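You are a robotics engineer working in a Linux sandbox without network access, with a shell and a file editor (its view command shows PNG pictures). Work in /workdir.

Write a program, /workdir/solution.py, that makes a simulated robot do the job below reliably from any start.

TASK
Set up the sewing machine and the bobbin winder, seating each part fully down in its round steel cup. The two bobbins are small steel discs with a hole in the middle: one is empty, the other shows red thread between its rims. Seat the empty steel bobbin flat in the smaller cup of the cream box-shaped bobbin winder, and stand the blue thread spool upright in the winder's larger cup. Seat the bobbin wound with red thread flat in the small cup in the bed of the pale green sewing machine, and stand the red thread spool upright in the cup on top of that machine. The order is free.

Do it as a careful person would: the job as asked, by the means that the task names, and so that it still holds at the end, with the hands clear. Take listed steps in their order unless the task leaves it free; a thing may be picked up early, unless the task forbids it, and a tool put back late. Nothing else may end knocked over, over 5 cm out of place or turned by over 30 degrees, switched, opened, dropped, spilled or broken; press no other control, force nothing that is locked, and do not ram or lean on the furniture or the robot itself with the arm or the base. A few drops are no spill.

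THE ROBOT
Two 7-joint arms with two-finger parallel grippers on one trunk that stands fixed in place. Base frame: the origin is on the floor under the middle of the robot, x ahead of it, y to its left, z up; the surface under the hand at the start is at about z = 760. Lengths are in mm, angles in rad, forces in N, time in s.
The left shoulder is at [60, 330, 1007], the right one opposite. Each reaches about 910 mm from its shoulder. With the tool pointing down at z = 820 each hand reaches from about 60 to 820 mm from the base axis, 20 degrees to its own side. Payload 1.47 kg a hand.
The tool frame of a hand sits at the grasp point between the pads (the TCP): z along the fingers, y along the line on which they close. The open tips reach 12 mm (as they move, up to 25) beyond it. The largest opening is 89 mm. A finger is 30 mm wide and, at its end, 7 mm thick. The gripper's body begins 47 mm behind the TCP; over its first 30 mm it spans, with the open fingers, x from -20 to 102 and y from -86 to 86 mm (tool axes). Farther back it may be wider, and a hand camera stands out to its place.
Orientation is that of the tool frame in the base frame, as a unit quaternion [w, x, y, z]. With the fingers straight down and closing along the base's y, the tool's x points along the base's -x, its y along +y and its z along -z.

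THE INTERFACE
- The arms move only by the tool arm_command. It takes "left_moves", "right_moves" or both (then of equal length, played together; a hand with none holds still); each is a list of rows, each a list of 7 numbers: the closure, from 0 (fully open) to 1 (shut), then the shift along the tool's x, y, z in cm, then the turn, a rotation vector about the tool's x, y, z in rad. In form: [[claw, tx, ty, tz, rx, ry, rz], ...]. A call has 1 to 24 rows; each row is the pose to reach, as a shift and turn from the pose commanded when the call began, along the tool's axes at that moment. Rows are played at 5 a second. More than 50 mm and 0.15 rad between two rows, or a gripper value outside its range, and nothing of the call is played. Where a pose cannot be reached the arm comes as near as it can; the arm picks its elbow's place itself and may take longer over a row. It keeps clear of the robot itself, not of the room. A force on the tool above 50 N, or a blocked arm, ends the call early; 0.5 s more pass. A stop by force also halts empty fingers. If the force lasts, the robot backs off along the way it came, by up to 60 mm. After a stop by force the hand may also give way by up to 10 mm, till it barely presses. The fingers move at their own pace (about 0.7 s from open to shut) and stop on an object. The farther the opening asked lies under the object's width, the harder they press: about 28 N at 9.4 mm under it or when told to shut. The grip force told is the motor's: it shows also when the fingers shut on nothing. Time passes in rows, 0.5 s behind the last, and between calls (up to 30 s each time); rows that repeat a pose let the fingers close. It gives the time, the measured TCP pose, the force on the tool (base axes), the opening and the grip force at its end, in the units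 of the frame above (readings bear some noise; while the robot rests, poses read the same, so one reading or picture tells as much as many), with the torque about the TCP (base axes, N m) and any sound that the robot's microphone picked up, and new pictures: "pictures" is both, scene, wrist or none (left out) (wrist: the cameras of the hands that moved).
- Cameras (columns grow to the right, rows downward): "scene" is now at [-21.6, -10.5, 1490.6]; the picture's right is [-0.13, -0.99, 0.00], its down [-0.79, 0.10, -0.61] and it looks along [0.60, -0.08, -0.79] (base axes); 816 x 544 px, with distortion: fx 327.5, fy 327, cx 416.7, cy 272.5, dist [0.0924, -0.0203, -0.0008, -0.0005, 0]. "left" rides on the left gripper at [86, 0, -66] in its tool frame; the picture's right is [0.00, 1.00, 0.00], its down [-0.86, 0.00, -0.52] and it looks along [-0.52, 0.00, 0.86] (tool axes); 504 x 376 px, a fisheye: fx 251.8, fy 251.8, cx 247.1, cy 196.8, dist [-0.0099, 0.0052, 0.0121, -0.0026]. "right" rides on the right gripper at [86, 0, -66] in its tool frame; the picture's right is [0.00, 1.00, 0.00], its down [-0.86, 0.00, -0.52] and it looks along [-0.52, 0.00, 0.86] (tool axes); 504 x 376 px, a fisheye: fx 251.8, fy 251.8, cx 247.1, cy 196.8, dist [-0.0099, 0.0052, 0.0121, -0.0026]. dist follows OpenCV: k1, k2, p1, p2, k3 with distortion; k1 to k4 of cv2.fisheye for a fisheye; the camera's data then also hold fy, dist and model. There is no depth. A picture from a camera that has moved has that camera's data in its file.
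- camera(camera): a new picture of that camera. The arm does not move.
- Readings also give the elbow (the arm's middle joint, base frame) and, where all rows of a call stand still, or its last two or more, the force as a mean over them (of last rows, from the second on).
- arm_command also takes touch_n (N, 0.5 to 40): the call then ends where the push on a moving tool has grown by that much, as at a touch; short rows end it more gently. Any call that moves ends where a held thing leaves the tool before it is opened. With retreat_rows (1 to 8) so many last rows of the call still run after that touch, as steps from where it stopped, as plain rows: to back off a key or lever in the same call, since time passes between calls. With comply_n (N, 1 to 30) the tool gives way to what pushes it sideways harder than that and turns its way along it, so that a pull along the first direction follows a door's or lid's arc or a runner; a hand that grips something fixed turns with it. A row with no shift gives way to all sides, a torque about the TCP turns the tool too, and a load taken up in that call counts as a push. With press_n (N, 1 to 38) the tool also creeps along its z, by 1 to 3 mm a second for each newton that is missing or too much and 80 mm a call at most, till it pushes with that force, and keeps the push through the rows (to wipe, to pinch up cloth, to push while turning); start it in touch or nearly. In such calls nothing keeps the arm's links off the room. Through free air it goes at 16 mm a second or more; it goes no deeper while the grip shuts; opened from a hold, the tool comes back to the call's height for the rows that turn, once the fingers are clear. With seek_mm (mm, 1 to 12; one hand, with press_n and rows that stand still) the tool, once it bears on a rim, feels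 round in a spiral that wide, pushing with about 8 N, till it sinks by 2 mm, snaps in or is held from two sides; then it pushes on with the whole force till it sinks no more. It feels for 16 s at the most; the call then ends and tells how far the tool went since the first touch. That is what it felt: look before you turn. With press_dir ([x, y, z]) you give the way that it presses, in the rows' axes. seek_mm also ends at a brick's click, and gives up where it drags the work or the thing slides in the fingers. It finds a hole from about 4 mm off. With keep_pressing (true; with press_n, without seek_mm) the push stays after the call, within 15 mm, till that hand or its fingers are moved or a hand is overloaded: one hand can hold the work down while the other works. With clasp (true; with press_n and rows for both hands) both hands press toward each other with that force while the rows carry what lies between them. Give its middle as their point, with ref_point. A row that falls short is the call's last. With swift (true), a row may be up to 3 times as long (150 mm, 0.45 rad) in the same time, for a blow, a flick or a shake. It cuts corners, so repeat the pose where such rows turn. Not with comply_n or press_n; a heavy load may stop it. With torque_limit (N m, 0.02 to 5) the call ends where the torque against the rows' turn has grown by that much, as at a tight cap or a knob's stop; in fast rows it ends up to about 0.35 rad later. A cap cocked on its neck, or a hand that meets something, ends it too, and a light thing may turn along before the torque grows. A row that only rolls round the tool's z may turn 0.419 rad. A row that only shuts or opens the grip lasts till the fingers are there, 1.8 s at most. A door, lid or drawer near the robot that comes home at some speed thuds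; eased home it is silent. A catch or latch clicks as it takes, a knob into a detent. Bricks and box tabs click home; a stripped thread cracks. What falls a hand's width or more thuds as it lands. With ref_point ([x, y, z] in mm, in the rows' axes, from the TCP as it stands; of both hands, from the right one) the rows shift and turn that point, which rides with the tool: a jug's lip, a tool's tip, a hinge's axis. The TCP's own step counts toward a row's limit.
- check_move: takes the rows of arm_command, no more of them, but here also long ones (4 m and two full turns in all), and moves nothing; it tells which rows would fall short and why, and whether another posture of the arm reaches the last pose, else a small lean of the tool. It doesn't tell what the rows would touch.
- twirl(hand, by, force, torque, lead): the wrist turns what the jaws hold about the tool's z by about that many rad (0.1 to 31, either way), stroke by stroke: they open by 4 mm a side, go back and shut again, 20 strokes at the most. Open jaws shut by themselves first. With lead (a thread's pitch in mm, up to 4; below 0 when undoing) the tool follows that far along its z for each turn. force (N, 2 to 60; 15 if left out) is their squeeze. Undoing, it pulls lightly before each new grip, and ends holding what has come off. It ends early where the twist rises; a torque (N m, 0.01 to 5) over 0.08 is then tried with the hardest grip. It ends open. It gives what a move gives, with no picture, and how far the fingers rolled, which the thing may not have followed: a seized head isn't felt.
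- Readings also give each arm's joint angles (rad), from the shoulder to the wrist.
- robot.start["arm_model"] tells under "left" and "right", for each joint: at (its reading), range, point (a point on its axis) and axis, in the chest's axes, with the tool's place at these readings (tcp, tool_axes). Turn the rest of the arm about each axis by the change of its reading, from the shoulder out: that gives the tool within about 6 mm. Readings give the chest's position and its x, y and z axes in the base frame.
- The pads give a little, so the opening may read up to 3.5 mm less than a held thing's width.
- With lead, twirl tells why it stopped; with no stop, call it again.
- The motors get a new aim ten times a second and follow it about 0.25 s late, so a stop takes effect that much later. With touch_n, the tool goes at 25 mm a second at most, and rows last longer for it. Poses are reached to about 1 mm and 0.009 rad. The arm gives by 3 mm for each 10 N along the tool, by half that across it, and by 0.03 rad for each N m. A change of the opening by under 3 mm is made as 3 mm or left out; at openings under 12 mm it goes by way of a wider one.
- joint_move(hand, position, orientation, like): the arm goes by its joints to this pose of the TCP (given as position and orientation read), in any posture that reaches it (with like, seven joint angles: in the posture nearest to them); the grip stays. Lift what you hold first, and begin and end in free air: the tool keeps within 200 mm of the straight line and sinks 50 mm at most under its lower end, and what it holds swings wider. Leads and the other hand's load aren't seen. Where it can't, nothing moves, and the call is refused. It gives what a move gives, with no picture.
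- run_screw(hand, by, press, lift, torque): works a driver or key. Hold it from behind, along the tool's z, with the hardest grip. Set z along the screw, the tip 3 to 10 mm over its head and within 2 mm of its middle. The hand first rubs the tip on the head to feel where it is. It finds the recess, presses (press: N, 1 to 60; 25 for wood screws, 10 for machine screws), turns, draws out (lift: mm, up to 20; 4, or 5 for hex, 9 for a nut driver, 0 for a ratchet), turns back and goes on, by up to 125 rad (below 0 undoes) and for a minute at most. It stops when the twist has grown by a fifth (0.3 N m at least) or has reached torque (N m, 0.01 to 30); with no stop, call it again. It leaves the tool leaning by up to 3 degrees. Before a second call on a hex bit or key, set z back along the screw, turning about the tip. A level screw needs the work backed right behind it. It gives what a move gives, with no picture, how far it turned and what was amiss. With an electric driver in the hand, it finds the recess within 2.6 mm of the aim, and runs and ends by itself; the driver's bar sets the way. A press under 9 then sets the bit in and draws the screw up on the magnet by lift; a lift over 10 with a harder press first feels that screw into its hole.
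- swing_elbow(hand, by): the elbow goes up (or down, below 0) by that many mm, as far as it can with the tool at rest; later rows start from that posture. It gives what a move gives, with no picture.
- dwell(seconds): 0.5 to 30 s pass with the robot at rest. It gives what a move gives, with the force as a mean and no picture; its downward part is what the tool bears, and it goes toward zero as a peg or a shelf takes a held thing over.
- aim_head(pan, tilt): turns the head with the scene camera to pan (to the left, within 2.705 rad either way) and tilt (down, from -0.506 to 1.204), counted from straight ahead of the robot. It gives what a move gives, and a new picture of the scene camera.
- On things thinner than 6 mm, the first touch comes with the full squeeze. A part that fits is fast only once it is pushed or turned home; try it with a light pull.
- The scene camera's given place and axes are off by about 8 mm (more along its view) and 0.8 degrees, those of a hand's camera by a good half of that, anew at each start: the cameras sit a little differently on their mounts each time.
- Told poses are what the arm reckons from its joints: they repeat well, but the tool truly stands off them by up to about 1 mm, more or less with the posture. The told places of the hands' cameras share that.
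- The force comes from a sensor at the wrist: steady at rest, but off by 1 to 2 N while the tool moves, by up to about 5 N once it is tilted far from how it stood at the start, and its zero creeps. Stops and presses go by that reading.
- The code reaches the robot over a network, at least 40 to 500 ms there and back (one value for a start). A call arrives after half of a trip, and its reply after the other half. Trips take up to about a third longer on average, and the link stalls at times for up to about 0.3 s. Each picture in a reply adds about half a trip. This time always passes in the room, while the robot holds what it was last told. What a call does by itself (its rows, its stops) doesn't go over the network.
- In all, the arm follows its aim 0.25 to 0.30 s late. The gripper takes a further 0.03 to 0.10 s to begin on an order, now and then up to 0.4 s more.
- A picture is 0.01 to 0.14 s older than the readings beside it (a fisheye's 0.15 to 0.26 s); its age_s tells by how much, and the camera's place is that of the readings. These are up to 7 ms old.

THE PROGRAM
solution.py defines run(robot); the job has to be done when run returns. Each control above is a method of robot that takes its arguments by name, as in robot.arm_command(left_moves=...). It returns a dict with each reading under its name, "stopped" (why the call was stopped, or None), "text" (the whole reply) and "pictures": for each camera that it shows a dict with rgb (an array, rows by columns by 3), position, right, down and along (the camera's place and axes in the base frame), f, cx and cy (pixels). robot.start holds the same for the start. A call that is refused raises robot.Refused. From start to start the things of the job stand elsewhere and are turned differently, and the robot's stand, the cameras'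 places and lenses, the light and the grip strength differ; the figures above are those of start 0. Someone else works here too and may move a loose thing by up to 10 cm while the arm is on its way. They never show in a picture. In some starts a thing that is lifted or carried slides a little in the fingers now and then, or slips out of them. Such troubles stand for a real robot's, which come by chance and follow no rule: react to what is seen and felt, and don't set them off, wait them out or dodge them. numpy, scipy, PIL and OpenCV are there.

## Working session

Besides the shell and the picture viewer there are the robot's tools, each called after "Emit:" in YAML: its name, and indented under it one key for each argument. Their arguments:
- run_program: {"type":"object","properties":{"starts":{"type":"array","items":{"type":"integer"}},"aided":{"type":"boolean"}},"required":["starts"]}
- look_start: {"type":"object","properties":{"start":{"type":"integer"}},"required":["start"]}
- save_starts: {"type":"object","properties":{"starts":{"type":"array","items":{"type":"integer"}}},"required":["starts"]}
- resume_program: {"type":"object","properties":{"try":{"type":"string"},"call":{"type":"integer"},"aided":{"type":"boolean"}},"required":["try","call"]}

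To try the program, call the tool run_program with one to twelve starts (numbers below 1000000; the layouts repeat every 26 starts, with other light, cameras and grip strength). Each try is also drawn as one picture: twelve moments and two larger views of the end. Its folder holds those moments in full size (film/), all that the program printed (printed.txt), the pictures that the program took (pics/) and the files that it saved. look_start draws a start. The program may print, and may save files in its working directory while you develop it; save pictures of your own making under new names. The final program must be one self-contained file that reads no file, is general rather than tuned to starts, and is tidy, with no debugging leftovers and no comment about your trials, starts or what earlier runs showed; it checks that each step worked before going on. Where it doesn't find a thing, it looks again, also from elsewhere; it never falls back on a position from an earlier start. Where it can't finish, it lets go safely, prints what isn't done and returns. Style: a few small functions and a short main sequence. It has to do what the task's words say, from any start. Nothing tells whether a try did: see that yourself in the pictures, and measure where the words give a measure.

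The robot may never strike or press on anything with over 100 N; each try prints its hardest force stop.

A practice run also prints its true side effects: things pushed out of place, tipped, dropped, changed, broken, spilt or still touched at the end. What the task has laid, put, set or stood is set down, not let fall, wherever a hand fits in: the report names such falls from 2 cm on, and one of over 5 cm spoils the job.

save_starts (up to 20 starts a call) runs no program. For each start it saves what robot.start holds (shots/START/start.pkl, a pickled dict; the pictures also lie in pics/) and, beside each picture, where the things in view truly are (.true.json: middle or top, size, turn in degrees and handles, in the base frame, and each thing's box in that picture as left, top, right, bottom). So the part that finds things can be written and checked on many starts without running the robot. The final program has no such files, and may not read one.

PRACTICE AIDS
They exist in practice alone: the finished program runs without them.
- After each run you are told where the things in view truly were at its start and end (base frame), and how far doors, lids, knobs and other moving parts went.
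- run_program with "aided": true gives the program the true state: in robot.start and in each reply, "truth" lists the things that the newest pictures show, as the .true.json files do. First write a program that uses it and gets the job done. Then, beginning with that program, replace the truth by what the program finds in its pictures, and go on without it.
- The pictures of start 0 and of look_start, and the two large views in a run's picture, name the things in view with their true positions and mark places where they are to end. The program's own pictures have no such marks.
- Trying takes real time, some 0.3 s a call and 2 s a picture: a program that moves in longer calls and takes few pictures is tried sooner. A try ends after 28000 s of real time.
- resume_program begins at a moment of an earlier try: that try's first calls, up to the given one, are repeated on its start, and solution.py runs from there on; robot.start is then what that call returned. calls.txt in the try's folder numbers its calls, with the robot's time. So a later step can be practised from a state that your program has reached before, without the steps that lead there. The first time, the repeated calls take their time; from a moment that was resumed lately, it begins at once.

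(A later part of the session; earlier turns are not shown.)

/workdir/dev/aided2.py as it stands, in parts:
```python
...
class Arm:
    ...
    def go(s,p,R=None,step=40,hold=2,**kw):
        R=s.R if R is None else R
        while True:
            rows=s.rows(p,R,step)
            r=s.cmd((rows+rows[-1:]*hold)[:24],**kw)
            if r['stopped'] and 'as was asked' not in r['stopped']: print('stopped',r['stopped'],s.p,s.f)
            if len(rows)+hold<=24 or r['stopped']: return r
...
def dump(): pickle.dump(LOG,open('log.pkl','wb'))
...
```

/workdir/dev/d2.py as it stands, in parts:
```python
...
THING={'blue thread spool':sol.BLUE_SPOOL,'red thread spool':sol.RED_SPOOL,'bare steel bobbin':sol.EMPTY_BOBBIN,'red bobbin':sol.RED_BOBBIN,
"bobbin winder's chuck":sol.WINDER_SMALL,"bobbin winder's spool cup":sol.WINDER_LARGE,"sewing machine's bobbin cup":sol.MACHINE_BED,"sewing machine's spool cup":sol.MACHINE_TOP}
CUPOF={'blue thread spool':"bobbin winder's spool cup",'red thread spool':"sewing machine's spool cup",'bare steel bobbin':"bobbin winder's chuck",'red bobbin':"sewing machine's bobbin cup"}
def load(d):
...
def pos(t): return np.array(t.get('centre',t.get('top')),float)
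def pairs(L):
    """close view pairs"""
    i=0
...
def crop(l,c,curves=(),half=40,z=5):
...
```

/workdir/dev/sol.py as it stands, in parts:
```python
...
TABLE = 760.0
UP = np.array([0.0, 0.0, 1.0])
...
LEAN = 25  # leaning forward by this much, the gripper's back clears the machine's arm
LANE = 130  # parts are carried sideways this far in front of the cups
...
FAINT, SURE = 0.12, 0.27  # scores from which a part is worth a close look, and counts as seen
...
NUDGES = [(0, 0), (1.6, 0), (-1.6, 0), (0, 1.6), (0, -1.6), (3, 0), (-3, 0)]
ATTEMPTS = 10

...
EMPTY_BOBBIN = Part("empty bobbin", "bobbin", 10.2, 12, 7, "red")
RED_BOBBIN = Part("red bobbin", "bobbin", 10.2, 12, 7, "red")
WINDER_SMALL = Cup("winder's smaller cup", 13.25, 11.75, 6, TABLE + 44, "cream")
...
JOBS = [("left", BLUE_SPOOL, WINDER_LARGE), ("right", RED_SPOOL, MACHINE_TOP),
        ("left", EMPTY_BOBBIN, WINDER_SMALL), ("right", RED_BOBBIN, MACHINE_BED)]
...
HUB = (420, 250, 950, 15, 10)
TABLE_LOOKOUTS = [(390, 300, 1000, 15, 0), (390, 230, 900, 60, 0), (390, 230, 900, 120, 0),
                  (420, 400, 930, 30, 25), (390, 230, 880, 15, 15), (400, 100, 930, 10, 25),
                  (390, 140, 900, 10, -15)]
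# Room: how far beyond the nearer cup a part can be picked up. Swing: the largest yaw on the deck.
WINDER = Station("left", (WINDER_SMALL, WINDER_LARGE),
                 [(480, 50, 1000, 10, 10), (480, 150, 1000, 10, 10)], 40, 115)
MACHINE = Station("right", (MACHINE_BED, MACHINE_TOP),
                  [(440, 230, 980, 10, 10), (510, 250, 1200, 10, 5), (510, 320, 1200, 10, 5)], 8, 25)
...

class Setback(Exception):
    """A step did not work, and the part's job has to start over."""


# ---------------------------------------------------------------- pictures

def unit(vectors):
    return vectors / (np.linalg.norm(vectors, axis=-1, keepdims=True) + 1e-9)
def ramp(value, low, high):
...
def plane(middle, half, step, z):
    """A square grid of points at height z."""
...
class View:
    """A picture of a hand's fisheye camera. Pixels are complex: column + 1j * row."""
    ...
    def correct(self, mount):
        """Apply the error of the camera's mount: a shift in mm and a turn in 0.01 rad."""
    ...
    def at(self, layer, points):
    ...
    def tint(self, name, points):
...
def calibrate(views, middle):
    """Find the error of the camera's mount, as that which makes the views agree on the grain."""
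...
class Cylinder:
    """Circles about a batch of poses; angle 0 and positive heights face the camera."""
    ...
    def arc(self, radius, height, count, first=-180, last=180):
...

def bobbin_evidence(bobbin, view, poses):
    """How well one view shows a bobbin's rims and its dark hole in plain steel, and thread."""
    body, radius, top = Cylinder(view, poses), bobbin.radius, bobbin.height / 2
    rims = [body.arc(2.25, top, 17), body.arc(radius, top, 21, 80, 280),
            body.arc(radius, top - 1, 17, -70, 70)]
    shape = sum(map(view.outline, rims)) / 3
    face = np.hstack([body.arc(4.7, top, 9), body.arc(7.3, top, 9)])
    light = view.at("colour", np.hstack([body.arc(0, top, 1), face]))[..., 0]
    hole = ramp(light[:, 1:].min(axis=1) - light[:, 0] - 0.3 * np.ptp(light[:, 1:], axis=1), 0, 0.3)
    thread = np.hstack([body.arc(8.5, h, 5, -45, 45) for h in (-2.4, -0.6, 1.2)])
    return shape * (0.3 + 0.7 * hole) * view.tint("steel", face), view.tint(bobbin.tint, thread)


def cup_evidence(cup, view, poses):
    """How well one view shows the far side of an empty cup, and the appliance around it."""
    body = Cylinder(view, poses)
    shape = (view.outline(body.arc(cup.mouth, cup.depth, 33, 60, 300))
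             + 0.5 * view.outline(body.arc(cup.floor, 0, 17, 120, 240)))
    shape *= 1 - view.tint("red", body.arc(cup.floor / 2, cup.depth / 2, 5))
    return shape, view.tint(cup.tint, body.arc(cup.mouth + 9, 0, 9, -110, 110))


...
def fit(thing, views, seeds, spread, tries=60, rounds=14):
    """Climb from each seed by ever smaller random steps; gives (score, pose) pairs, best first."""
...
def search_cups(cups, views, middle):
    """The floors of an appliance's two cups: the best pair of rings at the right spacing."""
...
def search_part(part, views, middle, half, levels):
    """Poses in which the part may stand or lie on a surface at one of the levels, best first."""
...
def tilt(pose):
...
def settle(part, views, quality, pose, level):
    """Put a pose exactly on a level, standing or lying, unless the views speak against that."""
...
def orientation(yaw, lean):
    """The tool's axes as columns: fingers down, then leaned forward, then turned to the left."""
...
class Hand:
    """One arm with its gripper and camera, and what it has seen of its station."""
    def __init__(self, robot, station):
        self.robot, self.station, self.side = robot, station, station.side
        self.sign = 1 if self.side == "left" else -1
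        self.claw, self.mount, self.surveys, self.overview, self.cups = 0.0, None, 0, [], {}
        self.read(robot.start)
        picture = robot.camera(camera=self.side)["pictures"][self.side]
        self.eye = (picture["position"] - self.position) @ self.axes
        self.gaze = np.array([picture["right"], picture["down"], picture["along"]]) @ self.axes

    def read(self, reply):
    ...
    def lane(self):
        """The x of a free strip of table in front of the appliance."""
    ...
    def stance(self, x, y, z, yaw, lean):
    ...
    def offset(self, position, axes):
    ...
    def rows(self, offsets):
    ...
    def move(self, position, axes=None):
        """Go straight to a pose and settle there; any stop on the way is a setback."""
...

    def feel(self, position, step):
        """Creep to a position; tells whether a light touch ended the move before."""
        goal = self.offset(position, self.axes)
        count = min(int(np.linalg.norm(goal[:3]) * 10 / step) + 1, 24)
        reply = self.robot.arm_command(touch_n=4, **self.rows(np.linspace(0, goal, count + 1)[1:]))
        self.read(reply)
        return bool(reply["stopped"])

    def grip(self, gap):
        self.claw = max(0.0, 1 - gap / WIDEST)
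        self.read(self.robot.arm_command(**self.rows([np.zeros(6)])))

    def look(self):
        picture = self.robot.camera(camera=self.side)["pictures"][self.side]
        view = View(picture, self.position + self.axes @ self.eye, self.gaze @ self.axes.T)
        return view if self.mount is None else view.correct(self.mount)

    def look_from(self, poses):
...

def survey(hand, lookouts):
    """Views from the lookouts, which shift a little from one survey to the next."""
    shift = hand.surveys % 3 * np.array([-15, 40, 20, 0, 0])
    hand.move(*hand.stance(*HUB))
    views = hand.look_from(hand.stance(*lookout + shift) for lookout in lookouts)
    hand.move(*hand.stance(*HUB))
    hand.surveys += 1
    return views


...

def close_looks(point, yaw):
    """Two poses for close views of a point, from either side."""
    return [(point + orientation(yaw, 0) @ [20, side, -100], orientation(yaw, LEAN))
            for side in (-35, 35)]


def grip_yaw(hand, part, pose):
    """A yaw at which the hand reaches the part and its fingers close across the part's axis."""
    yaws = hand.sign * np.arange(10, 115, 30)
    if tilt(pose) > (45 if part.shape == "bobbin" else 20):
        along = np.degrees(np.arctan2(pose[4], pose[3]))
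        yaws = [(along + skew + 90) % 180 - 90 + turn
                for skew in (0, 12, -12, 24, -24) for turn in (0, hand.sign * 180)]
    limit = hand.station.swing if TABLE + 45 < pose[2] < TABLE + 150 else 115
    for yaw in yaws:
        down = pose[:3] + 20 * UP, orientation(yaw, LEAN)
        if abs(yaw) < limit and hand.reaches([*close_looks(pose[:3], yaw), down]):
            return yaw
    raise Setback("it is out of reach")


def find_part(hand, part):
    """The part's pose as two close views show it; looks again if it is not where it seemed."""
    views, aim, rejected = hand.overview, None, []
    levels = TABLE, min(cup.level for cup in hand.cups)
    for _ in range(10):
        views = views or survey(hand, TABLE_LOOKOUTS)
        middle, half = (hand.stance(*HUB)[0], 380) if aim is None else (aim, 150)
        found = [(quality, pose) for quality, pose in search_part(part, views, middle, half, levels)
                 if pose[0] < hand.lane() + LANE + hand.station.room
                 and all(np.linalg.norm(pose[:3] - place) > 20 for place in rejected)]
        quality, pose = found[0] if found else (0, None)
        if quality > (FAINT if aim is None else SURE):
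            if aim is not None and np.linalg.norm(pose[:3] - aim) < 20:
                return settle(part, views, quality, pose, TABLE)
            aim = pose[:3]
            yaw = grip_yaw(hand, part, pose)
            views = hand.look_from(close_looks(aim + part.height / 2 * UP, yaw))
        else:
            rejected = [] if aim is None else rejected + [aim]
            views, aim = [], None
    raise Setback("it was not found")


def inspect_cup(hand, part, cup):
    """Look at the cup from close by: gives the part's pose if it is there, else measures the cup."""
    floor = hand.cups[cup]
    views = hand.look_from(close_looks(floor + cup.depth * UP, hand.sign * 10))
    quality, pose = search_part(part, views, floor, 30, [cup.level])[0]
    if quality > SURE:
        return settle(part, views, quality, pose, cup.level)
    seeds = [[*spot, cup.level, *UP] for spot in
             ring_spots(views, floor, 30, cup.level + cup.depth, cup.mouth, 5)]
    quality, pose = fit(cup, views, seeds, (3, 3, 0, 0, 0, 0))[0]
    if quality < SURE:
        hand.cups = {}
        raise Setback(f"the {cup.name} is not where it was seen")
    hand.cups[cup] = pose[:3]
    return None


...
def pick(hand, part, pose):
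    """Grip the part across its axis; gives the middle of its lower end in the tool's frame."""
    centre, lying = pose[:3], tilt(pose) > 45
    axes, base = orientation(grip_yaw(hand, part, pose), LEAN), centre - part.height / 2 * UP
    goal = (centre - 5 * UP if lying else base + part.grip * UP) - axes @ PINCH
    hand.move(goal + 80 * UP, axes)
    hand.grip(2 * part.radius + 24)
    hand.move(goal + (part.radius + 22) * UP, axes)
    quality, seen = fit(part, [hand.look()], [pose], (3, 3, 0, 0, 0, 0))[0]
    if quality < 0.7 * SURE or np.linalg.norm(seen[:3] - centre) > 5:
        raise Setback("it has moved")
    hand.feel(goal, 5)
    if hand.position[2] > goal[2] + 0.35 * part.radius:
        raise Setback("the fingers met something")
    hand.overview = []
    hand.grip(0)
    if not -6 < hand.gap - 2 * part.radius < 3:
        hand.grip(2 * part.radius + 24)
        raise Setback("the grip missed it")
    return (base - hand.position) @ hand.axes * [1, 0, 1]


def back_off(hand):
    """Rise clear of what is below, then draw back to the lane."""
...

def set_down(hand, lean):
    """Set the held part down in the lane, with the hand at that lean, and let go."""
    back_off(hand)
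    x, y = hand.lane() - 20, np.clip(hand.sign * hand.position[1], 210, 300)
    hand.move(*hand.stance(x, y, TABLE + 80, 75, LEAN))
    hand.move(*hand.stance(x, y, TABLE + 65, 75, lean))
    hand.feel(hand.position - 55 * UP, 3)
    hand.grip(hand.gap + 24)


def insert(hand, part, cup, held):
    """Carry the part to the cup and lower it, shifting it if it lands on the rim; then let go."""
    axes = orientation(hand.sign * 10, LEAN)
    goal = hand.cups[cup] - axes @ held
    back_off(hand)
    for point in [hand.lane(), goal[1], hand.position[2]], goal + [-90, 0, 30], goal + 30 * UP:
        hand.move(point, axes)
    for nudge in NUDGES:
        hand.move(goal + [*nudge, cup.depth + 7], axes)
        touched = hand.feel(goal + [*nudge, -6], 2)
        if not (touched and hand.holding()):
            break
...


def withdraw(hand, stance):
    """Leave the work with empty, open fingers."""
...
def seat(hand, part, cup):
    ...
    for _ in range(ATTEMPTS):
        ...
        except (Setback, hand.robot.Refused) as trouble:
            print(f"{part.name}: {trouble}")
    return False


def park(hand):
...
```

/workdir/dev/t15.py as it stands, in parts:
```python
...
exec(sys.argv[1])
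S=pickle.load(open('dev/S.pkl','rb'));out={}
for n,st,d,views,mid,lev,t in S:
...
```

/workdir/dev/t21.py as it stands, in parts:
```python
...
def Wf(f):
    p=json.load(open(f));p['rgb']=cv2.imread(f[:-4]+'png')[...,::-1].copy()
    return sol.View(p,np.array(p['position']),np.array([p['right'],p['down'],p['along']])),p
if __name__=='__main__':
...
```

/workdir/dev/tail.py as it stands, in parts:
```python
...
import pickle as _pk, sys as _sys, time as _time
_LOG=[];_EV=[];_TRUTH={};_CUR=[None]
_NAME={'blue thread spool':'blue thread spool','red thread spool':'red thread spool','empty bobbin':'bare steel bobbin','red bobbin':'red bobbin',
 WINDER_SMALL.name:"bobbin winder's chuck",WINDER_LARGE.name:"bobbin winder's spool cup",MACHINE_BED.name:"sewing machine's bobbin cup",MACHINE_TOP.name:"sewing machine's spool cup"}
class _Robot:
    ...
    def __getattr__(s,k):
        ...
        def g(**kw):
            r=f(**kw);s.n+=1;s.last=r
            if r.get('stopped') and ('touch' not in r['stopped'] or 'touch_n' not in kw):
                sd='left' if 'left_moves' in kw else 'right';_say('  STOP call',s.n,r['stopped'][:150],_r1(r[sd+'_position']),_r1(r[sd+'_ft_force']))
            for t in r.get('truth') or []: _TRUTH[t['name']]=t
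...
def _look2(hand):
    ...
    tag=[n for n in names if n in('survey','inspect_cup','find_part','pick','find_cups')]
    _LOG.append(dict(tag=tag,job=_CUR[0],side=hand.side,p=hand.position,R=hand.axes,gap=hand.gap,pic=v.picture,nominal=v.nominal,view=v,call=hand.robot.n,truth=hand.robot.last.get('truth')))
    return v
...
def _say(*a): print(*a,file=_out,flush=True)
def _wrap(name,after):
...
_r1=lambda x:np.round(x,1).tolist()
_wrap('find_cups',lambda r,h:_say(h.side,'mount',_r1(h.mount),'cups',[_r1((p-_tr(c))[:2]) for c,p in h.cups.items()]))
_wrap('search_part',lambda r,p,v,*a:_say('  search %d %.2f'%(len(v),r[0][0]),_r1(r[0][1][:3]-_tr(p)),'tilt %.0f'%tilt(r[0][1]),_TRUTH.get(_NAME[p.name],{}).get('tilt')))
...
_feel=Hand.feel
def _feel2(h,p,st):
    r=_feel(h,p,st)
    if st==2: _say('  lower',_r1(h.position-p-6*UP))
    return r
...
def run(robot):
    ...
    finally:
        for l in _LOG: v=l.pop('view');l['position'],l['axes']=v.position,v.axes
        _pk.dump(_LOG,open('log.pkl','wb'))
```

View /workdir/dev/a.png

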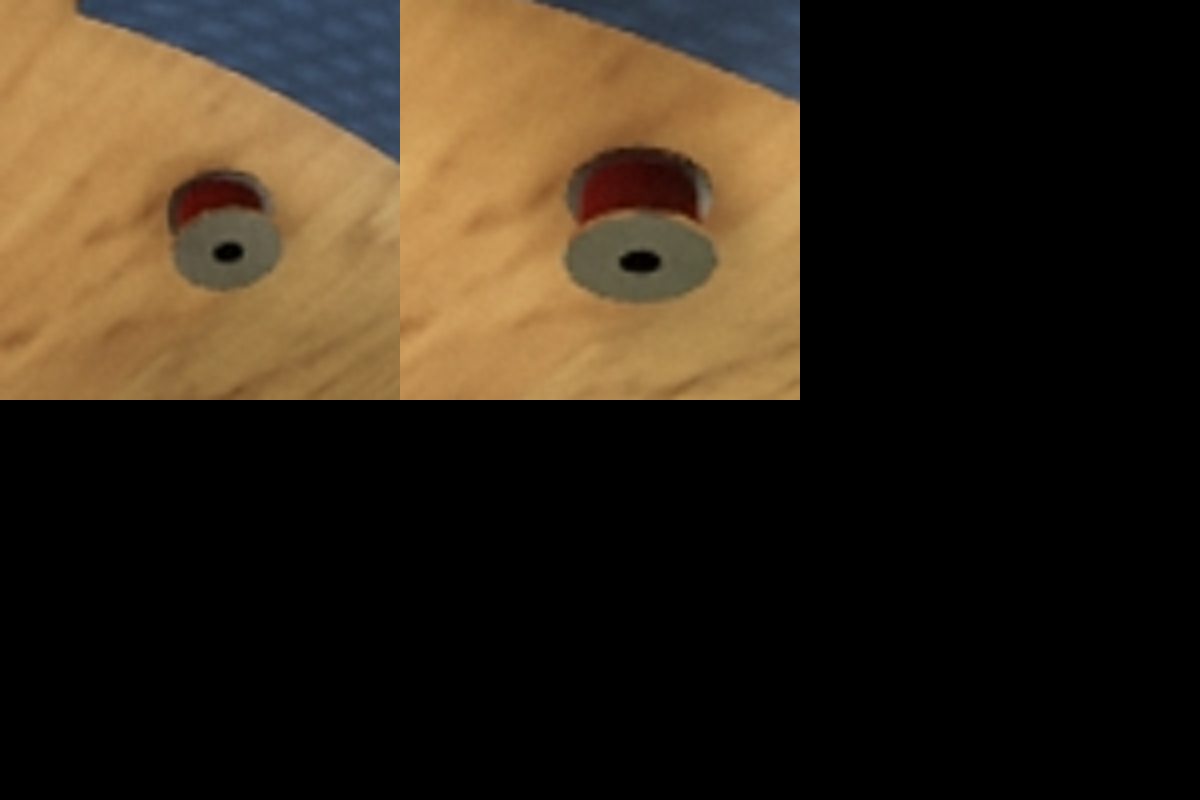

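```bash
cd /workdir && grep mount runs/013_start39/dev.txt | cut -c1-80 && cat > dev/t22.py <<'E'
from d2 import *;from sol import *
from t21 import Wf
import os
S=[]
for f in sorted(glob.glob('runs/01[123]_*/log.pkl')):
  d=f.split('/')[1];L=load(d);seen={}
  for a,b,h in pairs(L):
    n=a['job'];t=b['T'].get(n);c=a['T'].get(CUPOF[n])
    if 'bobbin' not in n: continue
    if a['tag']==['inspect_cup']:
        if not c: continue
        st='empty' if not t or np.linalg.norm(pos(t)-pos(c))>45 else 'seated' if t['tilt'] in(0,180) else 'askew'
        mid,lev=pos(c),THING[CUPOF[n]].level
    else:
        if not t or np.linalg.norm(pos(t)[:2]-(a['p']+b['p'])[:2]/2)>40: continue
        st='table' if t['tilt'] in (0,180) else 'lying';mid,lev=pos(t),760
    seen[n,st]=seen.get((n,st),0)+1
    if seen[n,st]<=1: S.append((n,st,d[4:],[(l['pic'],l['position'],l['axes']) for l in (a,b)],mid,lev,t))
m=np.array(eval([l for l in open('runs/013_start39/dev.txt') if l.startswith('left mount')][0].split('mount')[1].split('cups')[0]))
def g(*ns):
    out=[]
    for n in ns:
        v,p=Wf(f'runs/013_start39/pics/{n}_left.json');v.correct(m);out.append((p,v.position,v.axes))
    return out
S.append(('red bobbin','table','39',g(181,183),np.array([411,-59,766.]),760,dict(centre=[411,-59,766],tilt=0)))
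for n,st,d,vs,mid,lev,t in pickle.load(open('dev/S.pkl','rb')):
    if 'bobbin' in n and len(vs)==2: S.append((n,st.replace('old ',''),d,[(v.picture,v.position,v.axes) for v in vs],mid,lev,t))
pickle.dump(S,open('dev/S2.pkl','wb'))
import collections;print(collections.Counter((s[0],s[1]) for s in S))
E
python dev/t22.py
cat > dev/t23.py <<'E'
from d2 import *;from sol import *
import sol
exec(open(sys.argv[1]).read()) if sys.argv[1]!='-' else 0
S=pickle.load(open('dev/S2.pkl','rb'));out={}
for n,st,d,vs,mid,lev,t in S:
    if st not in sys.argv[2].split(','): continue
    views=[View(*v) for v in vs];p=THING[n];other=RED_BOBBIN if p is EMPTY_BOBBIN else EMPTY_BOBBIN
    q,pose=search_part(p,views,mid,30,[lev])[0]
    if st=='empty': out.setdefault((n,st),[]).append((q,));continue
    qo=search_part(other,views,mid,30,[lev])[0][0]
    # mirror
    sight=unit(sum(unit(v.position-pose[:3]) for v in views));ax=unit(pose[3:]);ax*=np.sign(ax@sight);mi=2*(ax@sight)*sight-ax
    qm,pm=fit(p,views,[np.r_[pose[:3]+6*ax-6*mi,mi]],(1.5,1.5,1.5,.1,.1,.1))[0]
    s=settle(p,views,q,pose,lev);e=s[:3]-pos(t)
    out.setdefault((n,st),[]).append((q,qo,qm/q,tilt(pose),tilt(s),min(t['tilt'],180-t['tilt']),*e))
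print('q other mirror/q tilt settled true ex ey ez')
for k,v in sorted(out.items()):
    v=np.array(v)
    if len(v)>6: print(k,len(v),'\n mean',v.mean(0),'\n sd  ',v.std(0),'\n min ',v.min(0),'\n max ',v.max(0))
    else: print(k);print(v)
E
time python dev/t23.py - table,lying,seated,empty,askew
```

```text
left mount [-4.6, -1.5, -7.9, -0.6, 0.1, 0.4] cups [[1.0, 0.1], [0.9, 0.5]]
right mount [4.1, 1.3, 0.4, 0.2, -0.0, 0.8] cups [[1.3, 0.7], [-0.2, -0.3]]
Counter({('bare steel bobbin', 'empty'): 32, ('red bobbin', 'table'): 30, ('bare steel bobbin', 'table'): 29, ('bare steel bobbin', 'seated'): 21, ('red bobbin', 'seated'): 19, ('red bobbin', 'empty'): 18, ('bare steel bobbin', 'askew'): 3})
q other mirror/q tilt settled true ex ey ez
('bare steel bobbin', 'askew')
[[ 0.28  0.1   1.44 89.14 90.   42.    4.27  8.11  3.2 ]
 [ 0.18  0.06  0.72 88.59 90.   90.   -5.37 -0.03  4.2 ]
 [ 0.21  0.07  1.05 72.08 72.08 26.    6.24  2.99  5.84]]
('bare steel bobbin', 'empty') 32 
 mean [0.13] 
 sd   [0.02] 
 min  [0.09] 
 max  [0.15]
('bare steel bobbin', 'seated') 21 
 mean [ 0.48  0.17  0.81  3.27  0.    0.   -0.55 -0.12  0.  ] 
 sd   [0.03 0.01 0.04 2.45 0.   0.   0.83 0.58 0.  ] 
 min  [ 0.42  0.15  0.74  0.43  0.    0.   -1.61 -1.61  0.  ] 
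 max  [0.53 0.19 0.86 9.46 0.   0.   1.56 1.02 0.  ]
('bare steel bobbin', 'table') 29 
 mean [ 0.47  0.17  0.78  2.67  0.    0.   -0.09  0.02  0.  ] 
 sd   [0.03 0.01 0.04 1.55 0.   0.   0.65 0.41 0.  ] 
 min  [ 0.39  0.14  0.66  0.56  0.    0.   -1.2  -0.8   0.  ] 
 max  [0.56 0.19 0.84 6.56 0.   0.   1.55 0.93 0.  ]
('red bobbin', 'empty') 18 
 mean [0.04] 
 sd   [0.01] 
 min  [0.03] 
 max  [0.05]
('red bobbin', 'seated') 19 
 mean [ 0.48  0.36  0.26  3.22  0.    0.   -0.09  0.1   0.  ] 
 sd   [0.02 0.01 0.01 1.82 0.   0.   0.49 0.57 0.  ] 
 min  [ 0.43  0.34  0.25  0.15  0.    0.   -0.71 -0.62  0.  ] 
 max  [0.53 0.38 0.29 6.37 0.   0.   0.85 1.19 0.  ]
('red bobbin', 'table') 30 
 mean [ 0.47  0.37  0.28  3.78  0.    0.   -0.12  0.03  0.  ] 
 sd   [0.04 0.03 0.05 2.08 0.   0.   0.52 0.31 0.  ] 
 min  [ 0.4   0.29  0.24  0.14  0.    0.   -0.97 -0.39  0.  ] 
 max  [0.56 0.43 0.56 9.31 0.   0.   1.56 0.96 0.  ]
real	3m16.738s
user	3m14.401s
sys	0m0.313s
```

```bash
cd /workdir && cat > dev/t24.py <<'E'
from d2 import *;from sol import *
S=pickle.load(open('dev/S2.pkl','rb'));rows=[]
def row(n,st,k,off=0):
    sel=[s for s in S if s[0]==n and s[1]==st][off::k][:6];ims=[]
    for i,s in enumerate(sel):
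        v=s[3][i%2];ims.append(crop(dict(pic=v[0],position=v[1],axes=v[2]),pos(s[6]),half=25,z=4))
    ims+=[ims[0]*0]*(6-len(ims));rows.append(np.hstack(ims))
row('bare steel bobbin','table',3);row('bare steel bobbin','table',3,1);row('bare steel bobbin','seated',3);row('bare steel bobbin','askew',1);row('red bobbin','seated',3)
cv2.imwrite('dev/a.png',np.vstack(rows))
E
python dev/t24.py
```

```text
(no output)
```

View /workdir/dev/a.png

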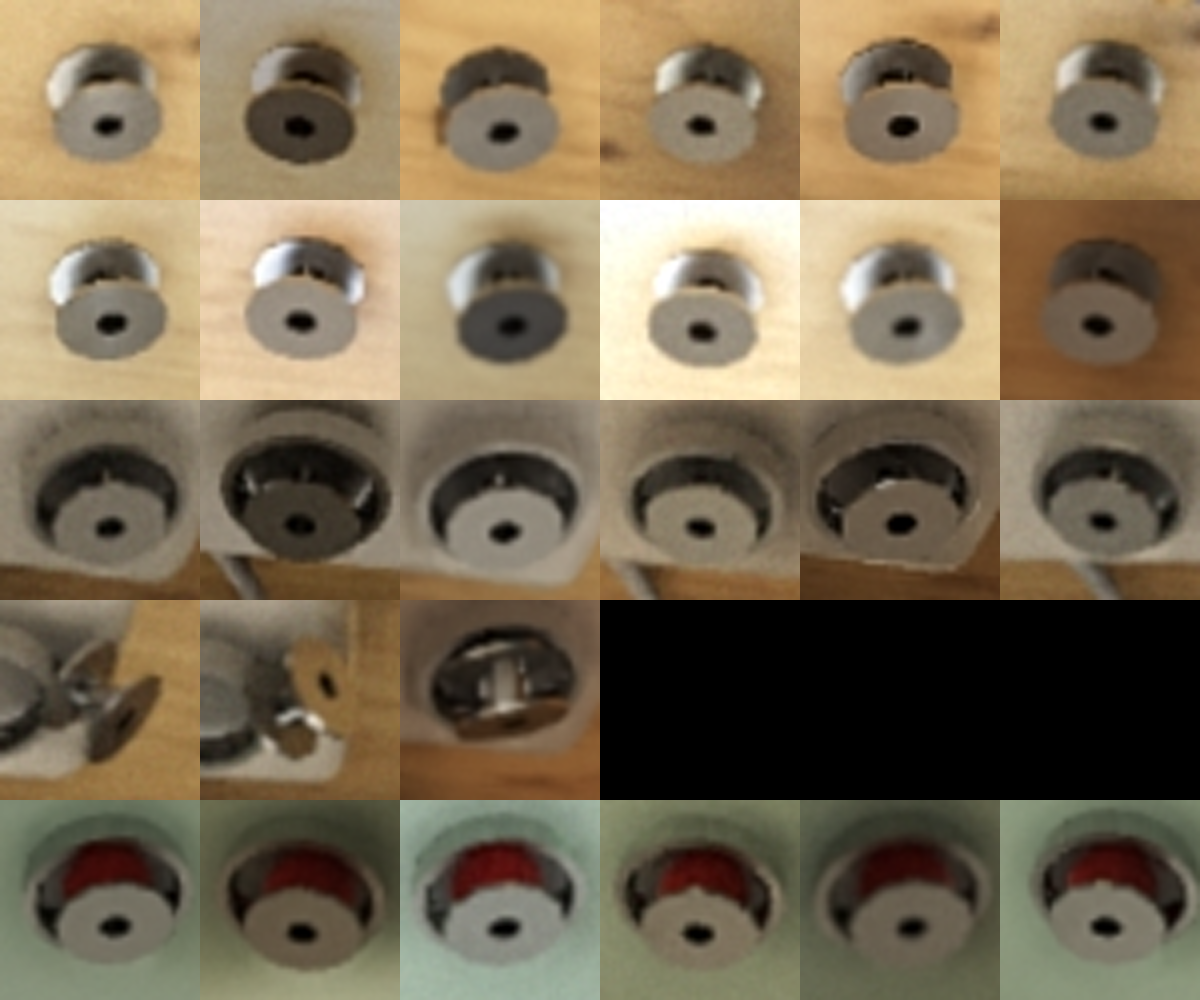

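```bash
cd /workdir && cp dev/sol.py dev/sol_v1.py && python - <<'E'
s=open('dev/sol.py').read()
def between(a,b,new):
    global s
    i=s.index(a);j=s.index(b,i);s=s[:i]+new+s[j:]
def rep(a,b):
    global s
    assert s.count(a)==1,(a,s.count(a));s=s.replace(a,b)
between('def bobbin_evidence','def cup_evidence','''def bobbin_evidence(bobbin, view, poses):
    """How well one view shows a bobbin's rims and its dark hole in plain steel, and thread."""
    body, radius, top = Cylinder(view, poses), bobbin.radius, bobbin.height / 2
    rims = [body.arc(2.25, top, 17), body.arc(radius, top, 21, 80, 280),
            body.arc(radius, top - 1, 17, -70, 70), body.arc(radius, 0.7 - top, 17, -75, 75)]
    shape = sum(map(view.outline, rims)) / 3.7
    hub, face = body.arc(0, top, 1), np.hstack([body.arc(4.7, top, 9), body.arc(7.3, top, 9)])
    light = view.at("colour", np.hstack([hub, face]))[..., 0]
    hole = ramp(light[:, 1:].min(axis=1) - light[:, 0] - 0.3 * np.ptp(light[:, 1:], axis=1), 0, 0.3)
    winding = np.hstack([body.arc(8.5, h, 5, -45, 45) for h in (-2.4, -0.6, 1.2)])
    thread = view.tint(bobbin.tint, winding)
    if bobbin is EMPTY_BOBBIN:  # a disc tilted the other way looks alike, with its thread beyond it
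        thread = np.maximum(thread, view.tint(bobbin.tint, 2 * hub - winding))
    return shape * (0.3 + 0.7 * hole) * view.tint("steel", face), thread


''')
rep('''class Setback(Exception):
    """A step did not work, and the part's job has to start over."""
''','''class Setback(Exception):
    """A step did not work, and the part's job has to start over."""


class NotFound(Setback):
    """A thing was looked for from all places in vain."""
''')
rep("ATTEMPTS = 10","ATTEMPTS = 8")
rep('''                  (390, 140, 900, 10, -15)]
''','''                  (390, 140, 900, 10, -15)]
SHIFTS = [(0, 0, 0), (-15, 50, 20), (-20, -220, 20)]  # of the lookouts, for looking again
''')
rep("self.claw, self.mount, self.surveys, self.overview, self.cups = 0.0, None, 0, [], {}","self.claw, self.mount, self.overview, self.cups = 0.0, np.zeros(6), [], {}")
between('    def feel(','    def grip(','''    def feel(self, position):
        """Creep to a position; tells whether a light touch ended the move before."""
        offsets = np.linspace(0, self.offset(position, self.axes), 25)[1:]
        reply = self.robot.arm_command(touch_n=4, **self.rows(offsets))
        self.read(reply)
        return bool(reply["stopped"])

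''')
rep("        return view if self.mount is None else view.correct(self.mount)","        return view.correct(self.mount)")
between('def survey(','def close_looks','''def survey(hand, lookouts, shift):
    hand.move(*hand.stance(*HUB))
    hand.overview = hand.look_from(hand.stance(*np.add(lookout, [*shift, 0, 0]))
                                   for lookout in lookouts)
    hand.move(*hand.stance(*HUB))
    return hand.overview


def find_cups(hand):
    """Survey the table and the appliance, calibrate the camera and find the two cups."""
    for shift in SHIFTS[:2]:
        views = survey(hand, TABLE_LOOKOUTS + hand.station.lookouts, shift)
        hand.mount = calibrate(views[:len(TABLE_LOOKOUTS)], hand.stance(*HUB)[0])
        hand.cups = search_cups(hand.station.cups, [view.correct(hand.mount) for view in views],
                                hand.stance(550, 200, 0, 0, 0)[0])
        if hand.cups:
            return
    raise NotFound("the cups were not found")


''')
rep('''            return yaw
    raise Setback("it is out of reach")
''','''            return yaw
    raise OutOfReach("it is out of reach")
''') if 0 else 0
between('def find_part(','def inspect_cup','''def sightings(hand, part, views, middle, half):
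    """The places within the hand's room where the part may be, as (score, pose), best first."""
    found = []
    for quality, pose in search_part(part, views, middle, half,
                                     (TABLE, min(cup.level for cup in hand.cups))):
        if (quality > FAINT and pose[0] < hand.lane() + LANE + hand.station.room
                and all(np.linalg.norm(pose[:3] - other[:3]) > 20 for _, other in found)):
            found.append((quality, pose))
    return found


def close_in(hand, part, pose):
    """Follow a sighting with close views; gives the part's exact pose, or None."""
    for _ in range(3):
        aim, yaw = pose[:3], grip_yaw(hand, part, pose)
        if yaw is None:
            break
        views = hand.look_from(close_looks(aim + part.height / 2 * UP, yaw))
        found = sightings(hand, part, views, aim, 150)
        if not found or found[0][0] < SURE:
            break
        quality, pose = found[0]
        if np.linalg.norm(pose[:3] - aim) < 20:
            return settle(part, views, quality, pose, TABLE)
    return None


def find_part(hand, part):
    """Look for the part, from other places too if need be; gives its pose."""
    for shift in SHIFTS:
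        views = survey(hand, TABLE_LOOKOUTS, shift)
        middle = hand.stance(*np.add(HUB[:3], shift), 0, 0)[0]
        for _, sighting in sightings(hand, part, views, middle, 380)[:3]:
            pose = close_in(hand, part, sighting)
            if pose is not None:
                return pose
            hand.move(*hand.stance(*HUB))
    raise NotFound("it was not found within reach")


def free_spot(hand):
    """The place along the lane, as x and y of a stance, with the fewest edges around it."""
    x, spots = hand.lane() - 50, np.arange(160, 330, 10)

    def clutter(y):
        points = plane(hand.stance(x, y, 0, 0, 0)[0], 36, 1.5, TABLE)
        return np.mean([(view.at("edge", points) ** 2).mean() for view in hand.overview
                        if view.at("clear", points).all()] or [1])

    return x, min(spots, key=clutter)


''')
rep('''            return yaw
    raise Setback("it is out of reach")
''','''            return yaw
    return None
''')
rep('''    centre, lying = pose[:3], tilt(pose) > 45
    axes, base = orientation(grip_yaw(hand, part, pose), LEAN), centre - part.height / 2 * UP
''','''    centre, lying, yaw = pose[:3], tilt(pose) > 45, grip_yaw(hand, part, pose)
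    if yaw is None:
        raise NotFound("it is out of reach")
    axes, base = orientation(yaw, LEAN), centre - part.height / 2 * UP
''')
rep("    hand.feel(goal, 5)\n","    hand.feel(goal)\n")
rep("    hand.overview = []\n    hand.grip(0)","    hand.grip(0)")
between('def set_down(','def insert(','''def set_down(hand, lean):
    """Set the held part down on a free spot, with the hand at that lean, and let go."""
    back_off(hand)
    x, y = free_spot(hand)
    hand.move(*hand.stance(x, y, TABLE + 80, 75, LEAN))
    hand.move(*hand.stance(x, y, TABLE + 60, 75, lean))
    hand.feel(hand.position - 45 * UP)
    hand.grip(hand.gap + 24)


''')
rep("hand.feel(goal + [*nudge, -6], 2)","hand.feel(goal + [*nudge, -6])")
rep('''            print(f"{part.name}: {trouble}")
    return False''','''            print(f"{part.name}: {trouble}")
            if isinstance(trouble, NotFound):
                break
    return False''')
open('dev/sol.py','w').write(s)
E
python dev/t23.py - table,lying,seated,empty,askew
```

```text
q other mirror/q tilt settled true ex ey ez
('bare steel bobbin', 'askew')
[[ 0.27  0.09  0.74 42.07 42.07 42.   -3.7  -0.1   2.24]
 [ 0.19  0.07  0.41 89.54 90.   90.   -5.44 -0.04  4.2 ]
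 [ 0.25  0.09  0.65 23.45 23.45 26.   -2.93  0.02 -0.04]]
('bare steel bobbin', 'empty') 32 
 mean [0.11] 
 sd   [0.02] 
 min  [0.08] 
 max  [0.16]
('bare steel bobbin', 'seated') 21 
 mean [ 0.52  0.18  0.62  4.7   0.    0.   -0.36 -0.1   0.  ] 
 sd   [0.02 0.01 0.04 2.78 0.   0.   0.85 0.57 0.  ] 
 min  [ 0.48  0.17  0.56  0.62  0.    0.   -1.56 -1.66  0.  ] 
 max  [ 0.57  0.2   0.69 11.49  0.    0.    1.89  1.02  0.  ]
('bare steel bobbin', 'table') 29 
 mean [ 0.47  0.17  0.64  2.46  0.    0.   -0.2   0.06  0.  ] 
 sd   [0.04 0.01 0.04 1.46 0.   0.   0.63 0.41 0.  ] 
 min  [ 0.38  0.13  0.55  0.16  0.    0.   -1.24 -0.73  0.  ] 
 max  [0.54 0.19 0.71 5.85 0.   0.   1.52 0.96 0.  ]
('red bobbin', 'empty') 18 
 mean [0.03] 
 sd   [0.] 
 min  [0.02] 
 max  [0.04]
('red bobbin', 'seated') 19 
 mean [ 0.53  0.27  0.19  2.69  0.    0.   -0.14  0.11  0.  ] 
 sd   [0.02 0.05 0.01 1.36 0.   0.   0.48 0.58 0.  ] 
 min  [ 0.48  0.18  0.18  0.57  0.    0.   -0.79 -0.62  0.  ] 
 max  [0.56 0.34 0.21 4.94 0.   0.   0.84 1.16 0.  ]
('red bobbin', 'table') 30 
 mean [ 0.48  0.26  0.23  3.82  0.37  0.   -0.13  0.08 -0.09] 
 sd   [0.05 0.04 0.07 2.16 2.   0.   0.93 0.32 0.46] 
 min  [ 0.39  0.19  0.2   0.63  0.    0.   -1.04 -0.36 -2.59] 
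 max  [ 0.57  0.35  0.62 11.12 11.12  0.    4.08  0.91  0.  ]
```

```bash
cd /workdir && python - <<'E'
s=open('dev/sol.py').read()
i=s.index("    winding = np.hstack([body.arc(8.5");j=s.index("    return shape * (0.3 + 0.7 * hole)")
s=s[:i]+'''    if bobbin is EMPTY_BOBBIN:  # thread on any side of the face speaks against it
        thread = 5 * view.tint("red", np.hstack([body.arc(r, top, 19) for r in (11.7, 14)]))
    else:
        thread = view.tint("red", np.hstack([body.arc(8.5, h, 5, -45, 45) for h in (-2, 0, 1)]))
'''+s[j:]
s=s.replace('''    hub, face = body.arc(0, top, 1), np.hstack([body.arc(4.7, top, 9), body.arc(7.3, top, 9)])
    light = view.at("colour", np.hstack([hub, face]))[..., 0]''','''    face = np.hstack([body.arc(4.7, top, 9), body.arc(7.3, top, 9)])
    light = view.at("colour", np.hstack([body.arc(0, top, 1), face]))[..., 0]''')
open('dev/sol.py','w').write(s)
E
python dev/t23.py - table,seated | grep -v -E "mean|sd"
```

```text
q other mirror/q tilt settled true ex ey ez
('bare steel bobbin', 'seated') 21 
 min  [ 0.48  0.17  0.56  0.62  0.    0.   -1.56 -1.66  0.  ] 
 max  [ 0.57  0.2   0.69 11.49  0.    0.    1.89  1.02  0.  ]
('bare steel bobbin', 'table') 29 
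 min  [ 0.38  0.13  0.55  0.16  0.    0.   -1.24 -0.73  0.  ] 
 max  [0.54 0.19 0.71 5.85 0.   0.   1.52 0.96 0.  ]
('red bobbin', 'seated') 19 
 min  [ 0.48  0.42  0.18  0.57  0.    0.   -0.79 -0.62  0.  ] 
 max  [0.56 0.48 0.21 5.12 0.   0.   0.84 1.16 0.  ]
('red bobbin', 'table') 30 
 min  [ 0.39  0.33  0.2   0.63  0.    0.   -1.04 -0.36 -2.59] 
 max  [ 0.57  0.48  0.62 11.12 11.12  0.    4.08  0.91  0.  ]
```

```bash
cd /workdir && cat > dev/t25.py <<'E'
from d2 import *;from sol import *
S=pickle.load(open('dev/S2.pkl','rb'));out={}
for n,st,d,vs,mid,lev,t in S:
    if st=='empty' or st=='askew': continue
    views=[View(*v) for v in vs];P=np.array([[*pos(t),0,0,1.]]);r=[]
    for rad in (11.7,13,14.5,16,18): r.append(max(v.tint('red',Cylinder(v,P).arc(rad,6,37))[0] for v in views))
    r.append(max(v.tint('red',np.hstack([Cylinder(v,P).arc(8.5,h,5,-45,45) for h in (-2,0,1)]))[0] for v in views))
    out.setdefault((n,st),[]).append(r)
np.set_printoptions(precision=3)
for k,v in out.items(): v=np.array(v);print(k,'\n',v.min(0),'\n',v.mean(0),'\n',v.max(0))
E
python dev/t25.py
```

```text
('bare steel bobbin', 'table') 
 [0. 0. 0. 0. 0. 0.] 
 [0. 0. 0. 0. 0. 0.] 
 [0. 0. 0. 0. 0. 0.]
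('bare steel bobbin', 'seated') 
 [0. 0. 0. 0. 0. 0.] 
 [0. 0. 0. 0. 0. 0.] 
 [0. 0. 0. 0. 0. 0.]
('red bobbin', 'table') 
 [0.    0.143 0.135 0.109 0.036 0.91 ] 
 [0.102 0.181 0.16  0.133 0.089 0.988] 
 [0.211 0.201 0.177 0.146 0.135 1.   ]
('red bobbin', 'seated') 
 [0.018 0.158 0.168 0.135 0.109 0.945] 
 [0.123 0.196 0.183 0.15  0.122 0.994] 
 [0.223 0.216 0.189 0.162 0.135 1.   ]
```

```bash
cd /workdir && sed -i 's/thread = 5 \* view.tint("red", np.hstack(\[body.arc(r, top, 19) for r in (11.7, 14)\]))/thread = 12 * view.tint("red", np.hstack([body.arc(r, top, 21) for r in (13, 15.5)]))/' dev/sol.py && python dev/t23.py - table | grep -v -E "mean|sd" && python - <<'E'
s=open('dev/tail.py').read()
s=s.replace("nominal=v.nominal,view=v,","nominal=v.nominal,mount=hand.mount,")
s=s.replace("        for l in _LOG: v=l.pop('view');l['position'],l['axes']=v.position,v.axes\n","""        for l in _LOG:
            m=_MOUNT.get(l['side'],l['mount']);p,a=l['nominal'];l['position'],l['axes']=p+m[:3]@a,Rotation.from_rotvec(m[3:]/100).as_matrix()@a
""")
s=s.replace("_LOG=[];","_MOUNT={};_LOG=[];")
s=s.replace("_wrap('find_cups',lambda r,h:_say(","_wrap('find_cups',lambda r,h:_MOUNT.update({h.side:h.mount}) or _say(")
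s=s.replace("('touch' not in r['stopped'] or 'touch_n' not in kw)","'as was asked' not in r['stopped']").replace("r['stopped'][:150]","r['stopped'][:90]")
s=s.replace("""def _feel2(h,p,st):
    r=_feel(h,p,st)
    if st==2: _say""","""def _feel2(h,p):
    r=_feel(h,p)
    if _sys._getframe(1).f_code.co_name=='insert': _say""")
open('dev/tail.py','w').write(s)
open('dev/scramble.py','w').write('''

_run2=_run
def _run(robot):
    hands={st.side:Hand(robot,st) for st in (WINDER,MACHINE)}
    for h in hands.values(): park(h)
    rng=np.random.default_rng(int(robot.start['left_position'][0]*10))
    for side,part,cup in JOBS:
        h=hands[side];_CUR[0]=_NAME[part.name];_say('SCRAMBLE',part.name)
        if part.shape=='spool' and rng.random()<.5: continue
        try:
            withdraw(h,HUB)
            if not h.cups: find_cups(h)
            pick(h,part,find_part(h,part));back_off(h);x,y=free_spot(h);yaw=rng.uniform(45,90)
            h.move(*h.stance(x,y,TABLE+80,yaw,LEAN));h.move(*h.stance(x,y,TABLE+60,yaw,-60));h.feel(h.position-45*UP);h.grip(h.gap+24)
        except Setback as e: _say('scramble failed',e)
        park(h)
    _run2(robot)
''')
E
cat dev/sol.py dev/tail.py dev/scramble.py > solution.py; python -c "import solution"; rm -f dev.txt; rm -rf runs/013_start39/pics/[0-9][0-9][0-9][0-9]_*
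```

```text
q other mirror/q tilt settled true ex ey ez
('bare steel bobbin', 'table') 29 
 min  [ 0.38  0.13  0.55  0.16  0.    0.   -1.24 -0.73  0.  ] 
 max  [0.54 0.19 0.71 5.85 0.   0.   1.52 0.96 0.  ]
('red bobbin', 'table') 30 
 min  [ 0.39  0.16  0.2   0.63  0.    0.   -1.04 -0.36 -2.59] 
 max  [ 0.57  0.39  0.62 11.12 11.12  0.    4.08  0.91  0.  ]
```

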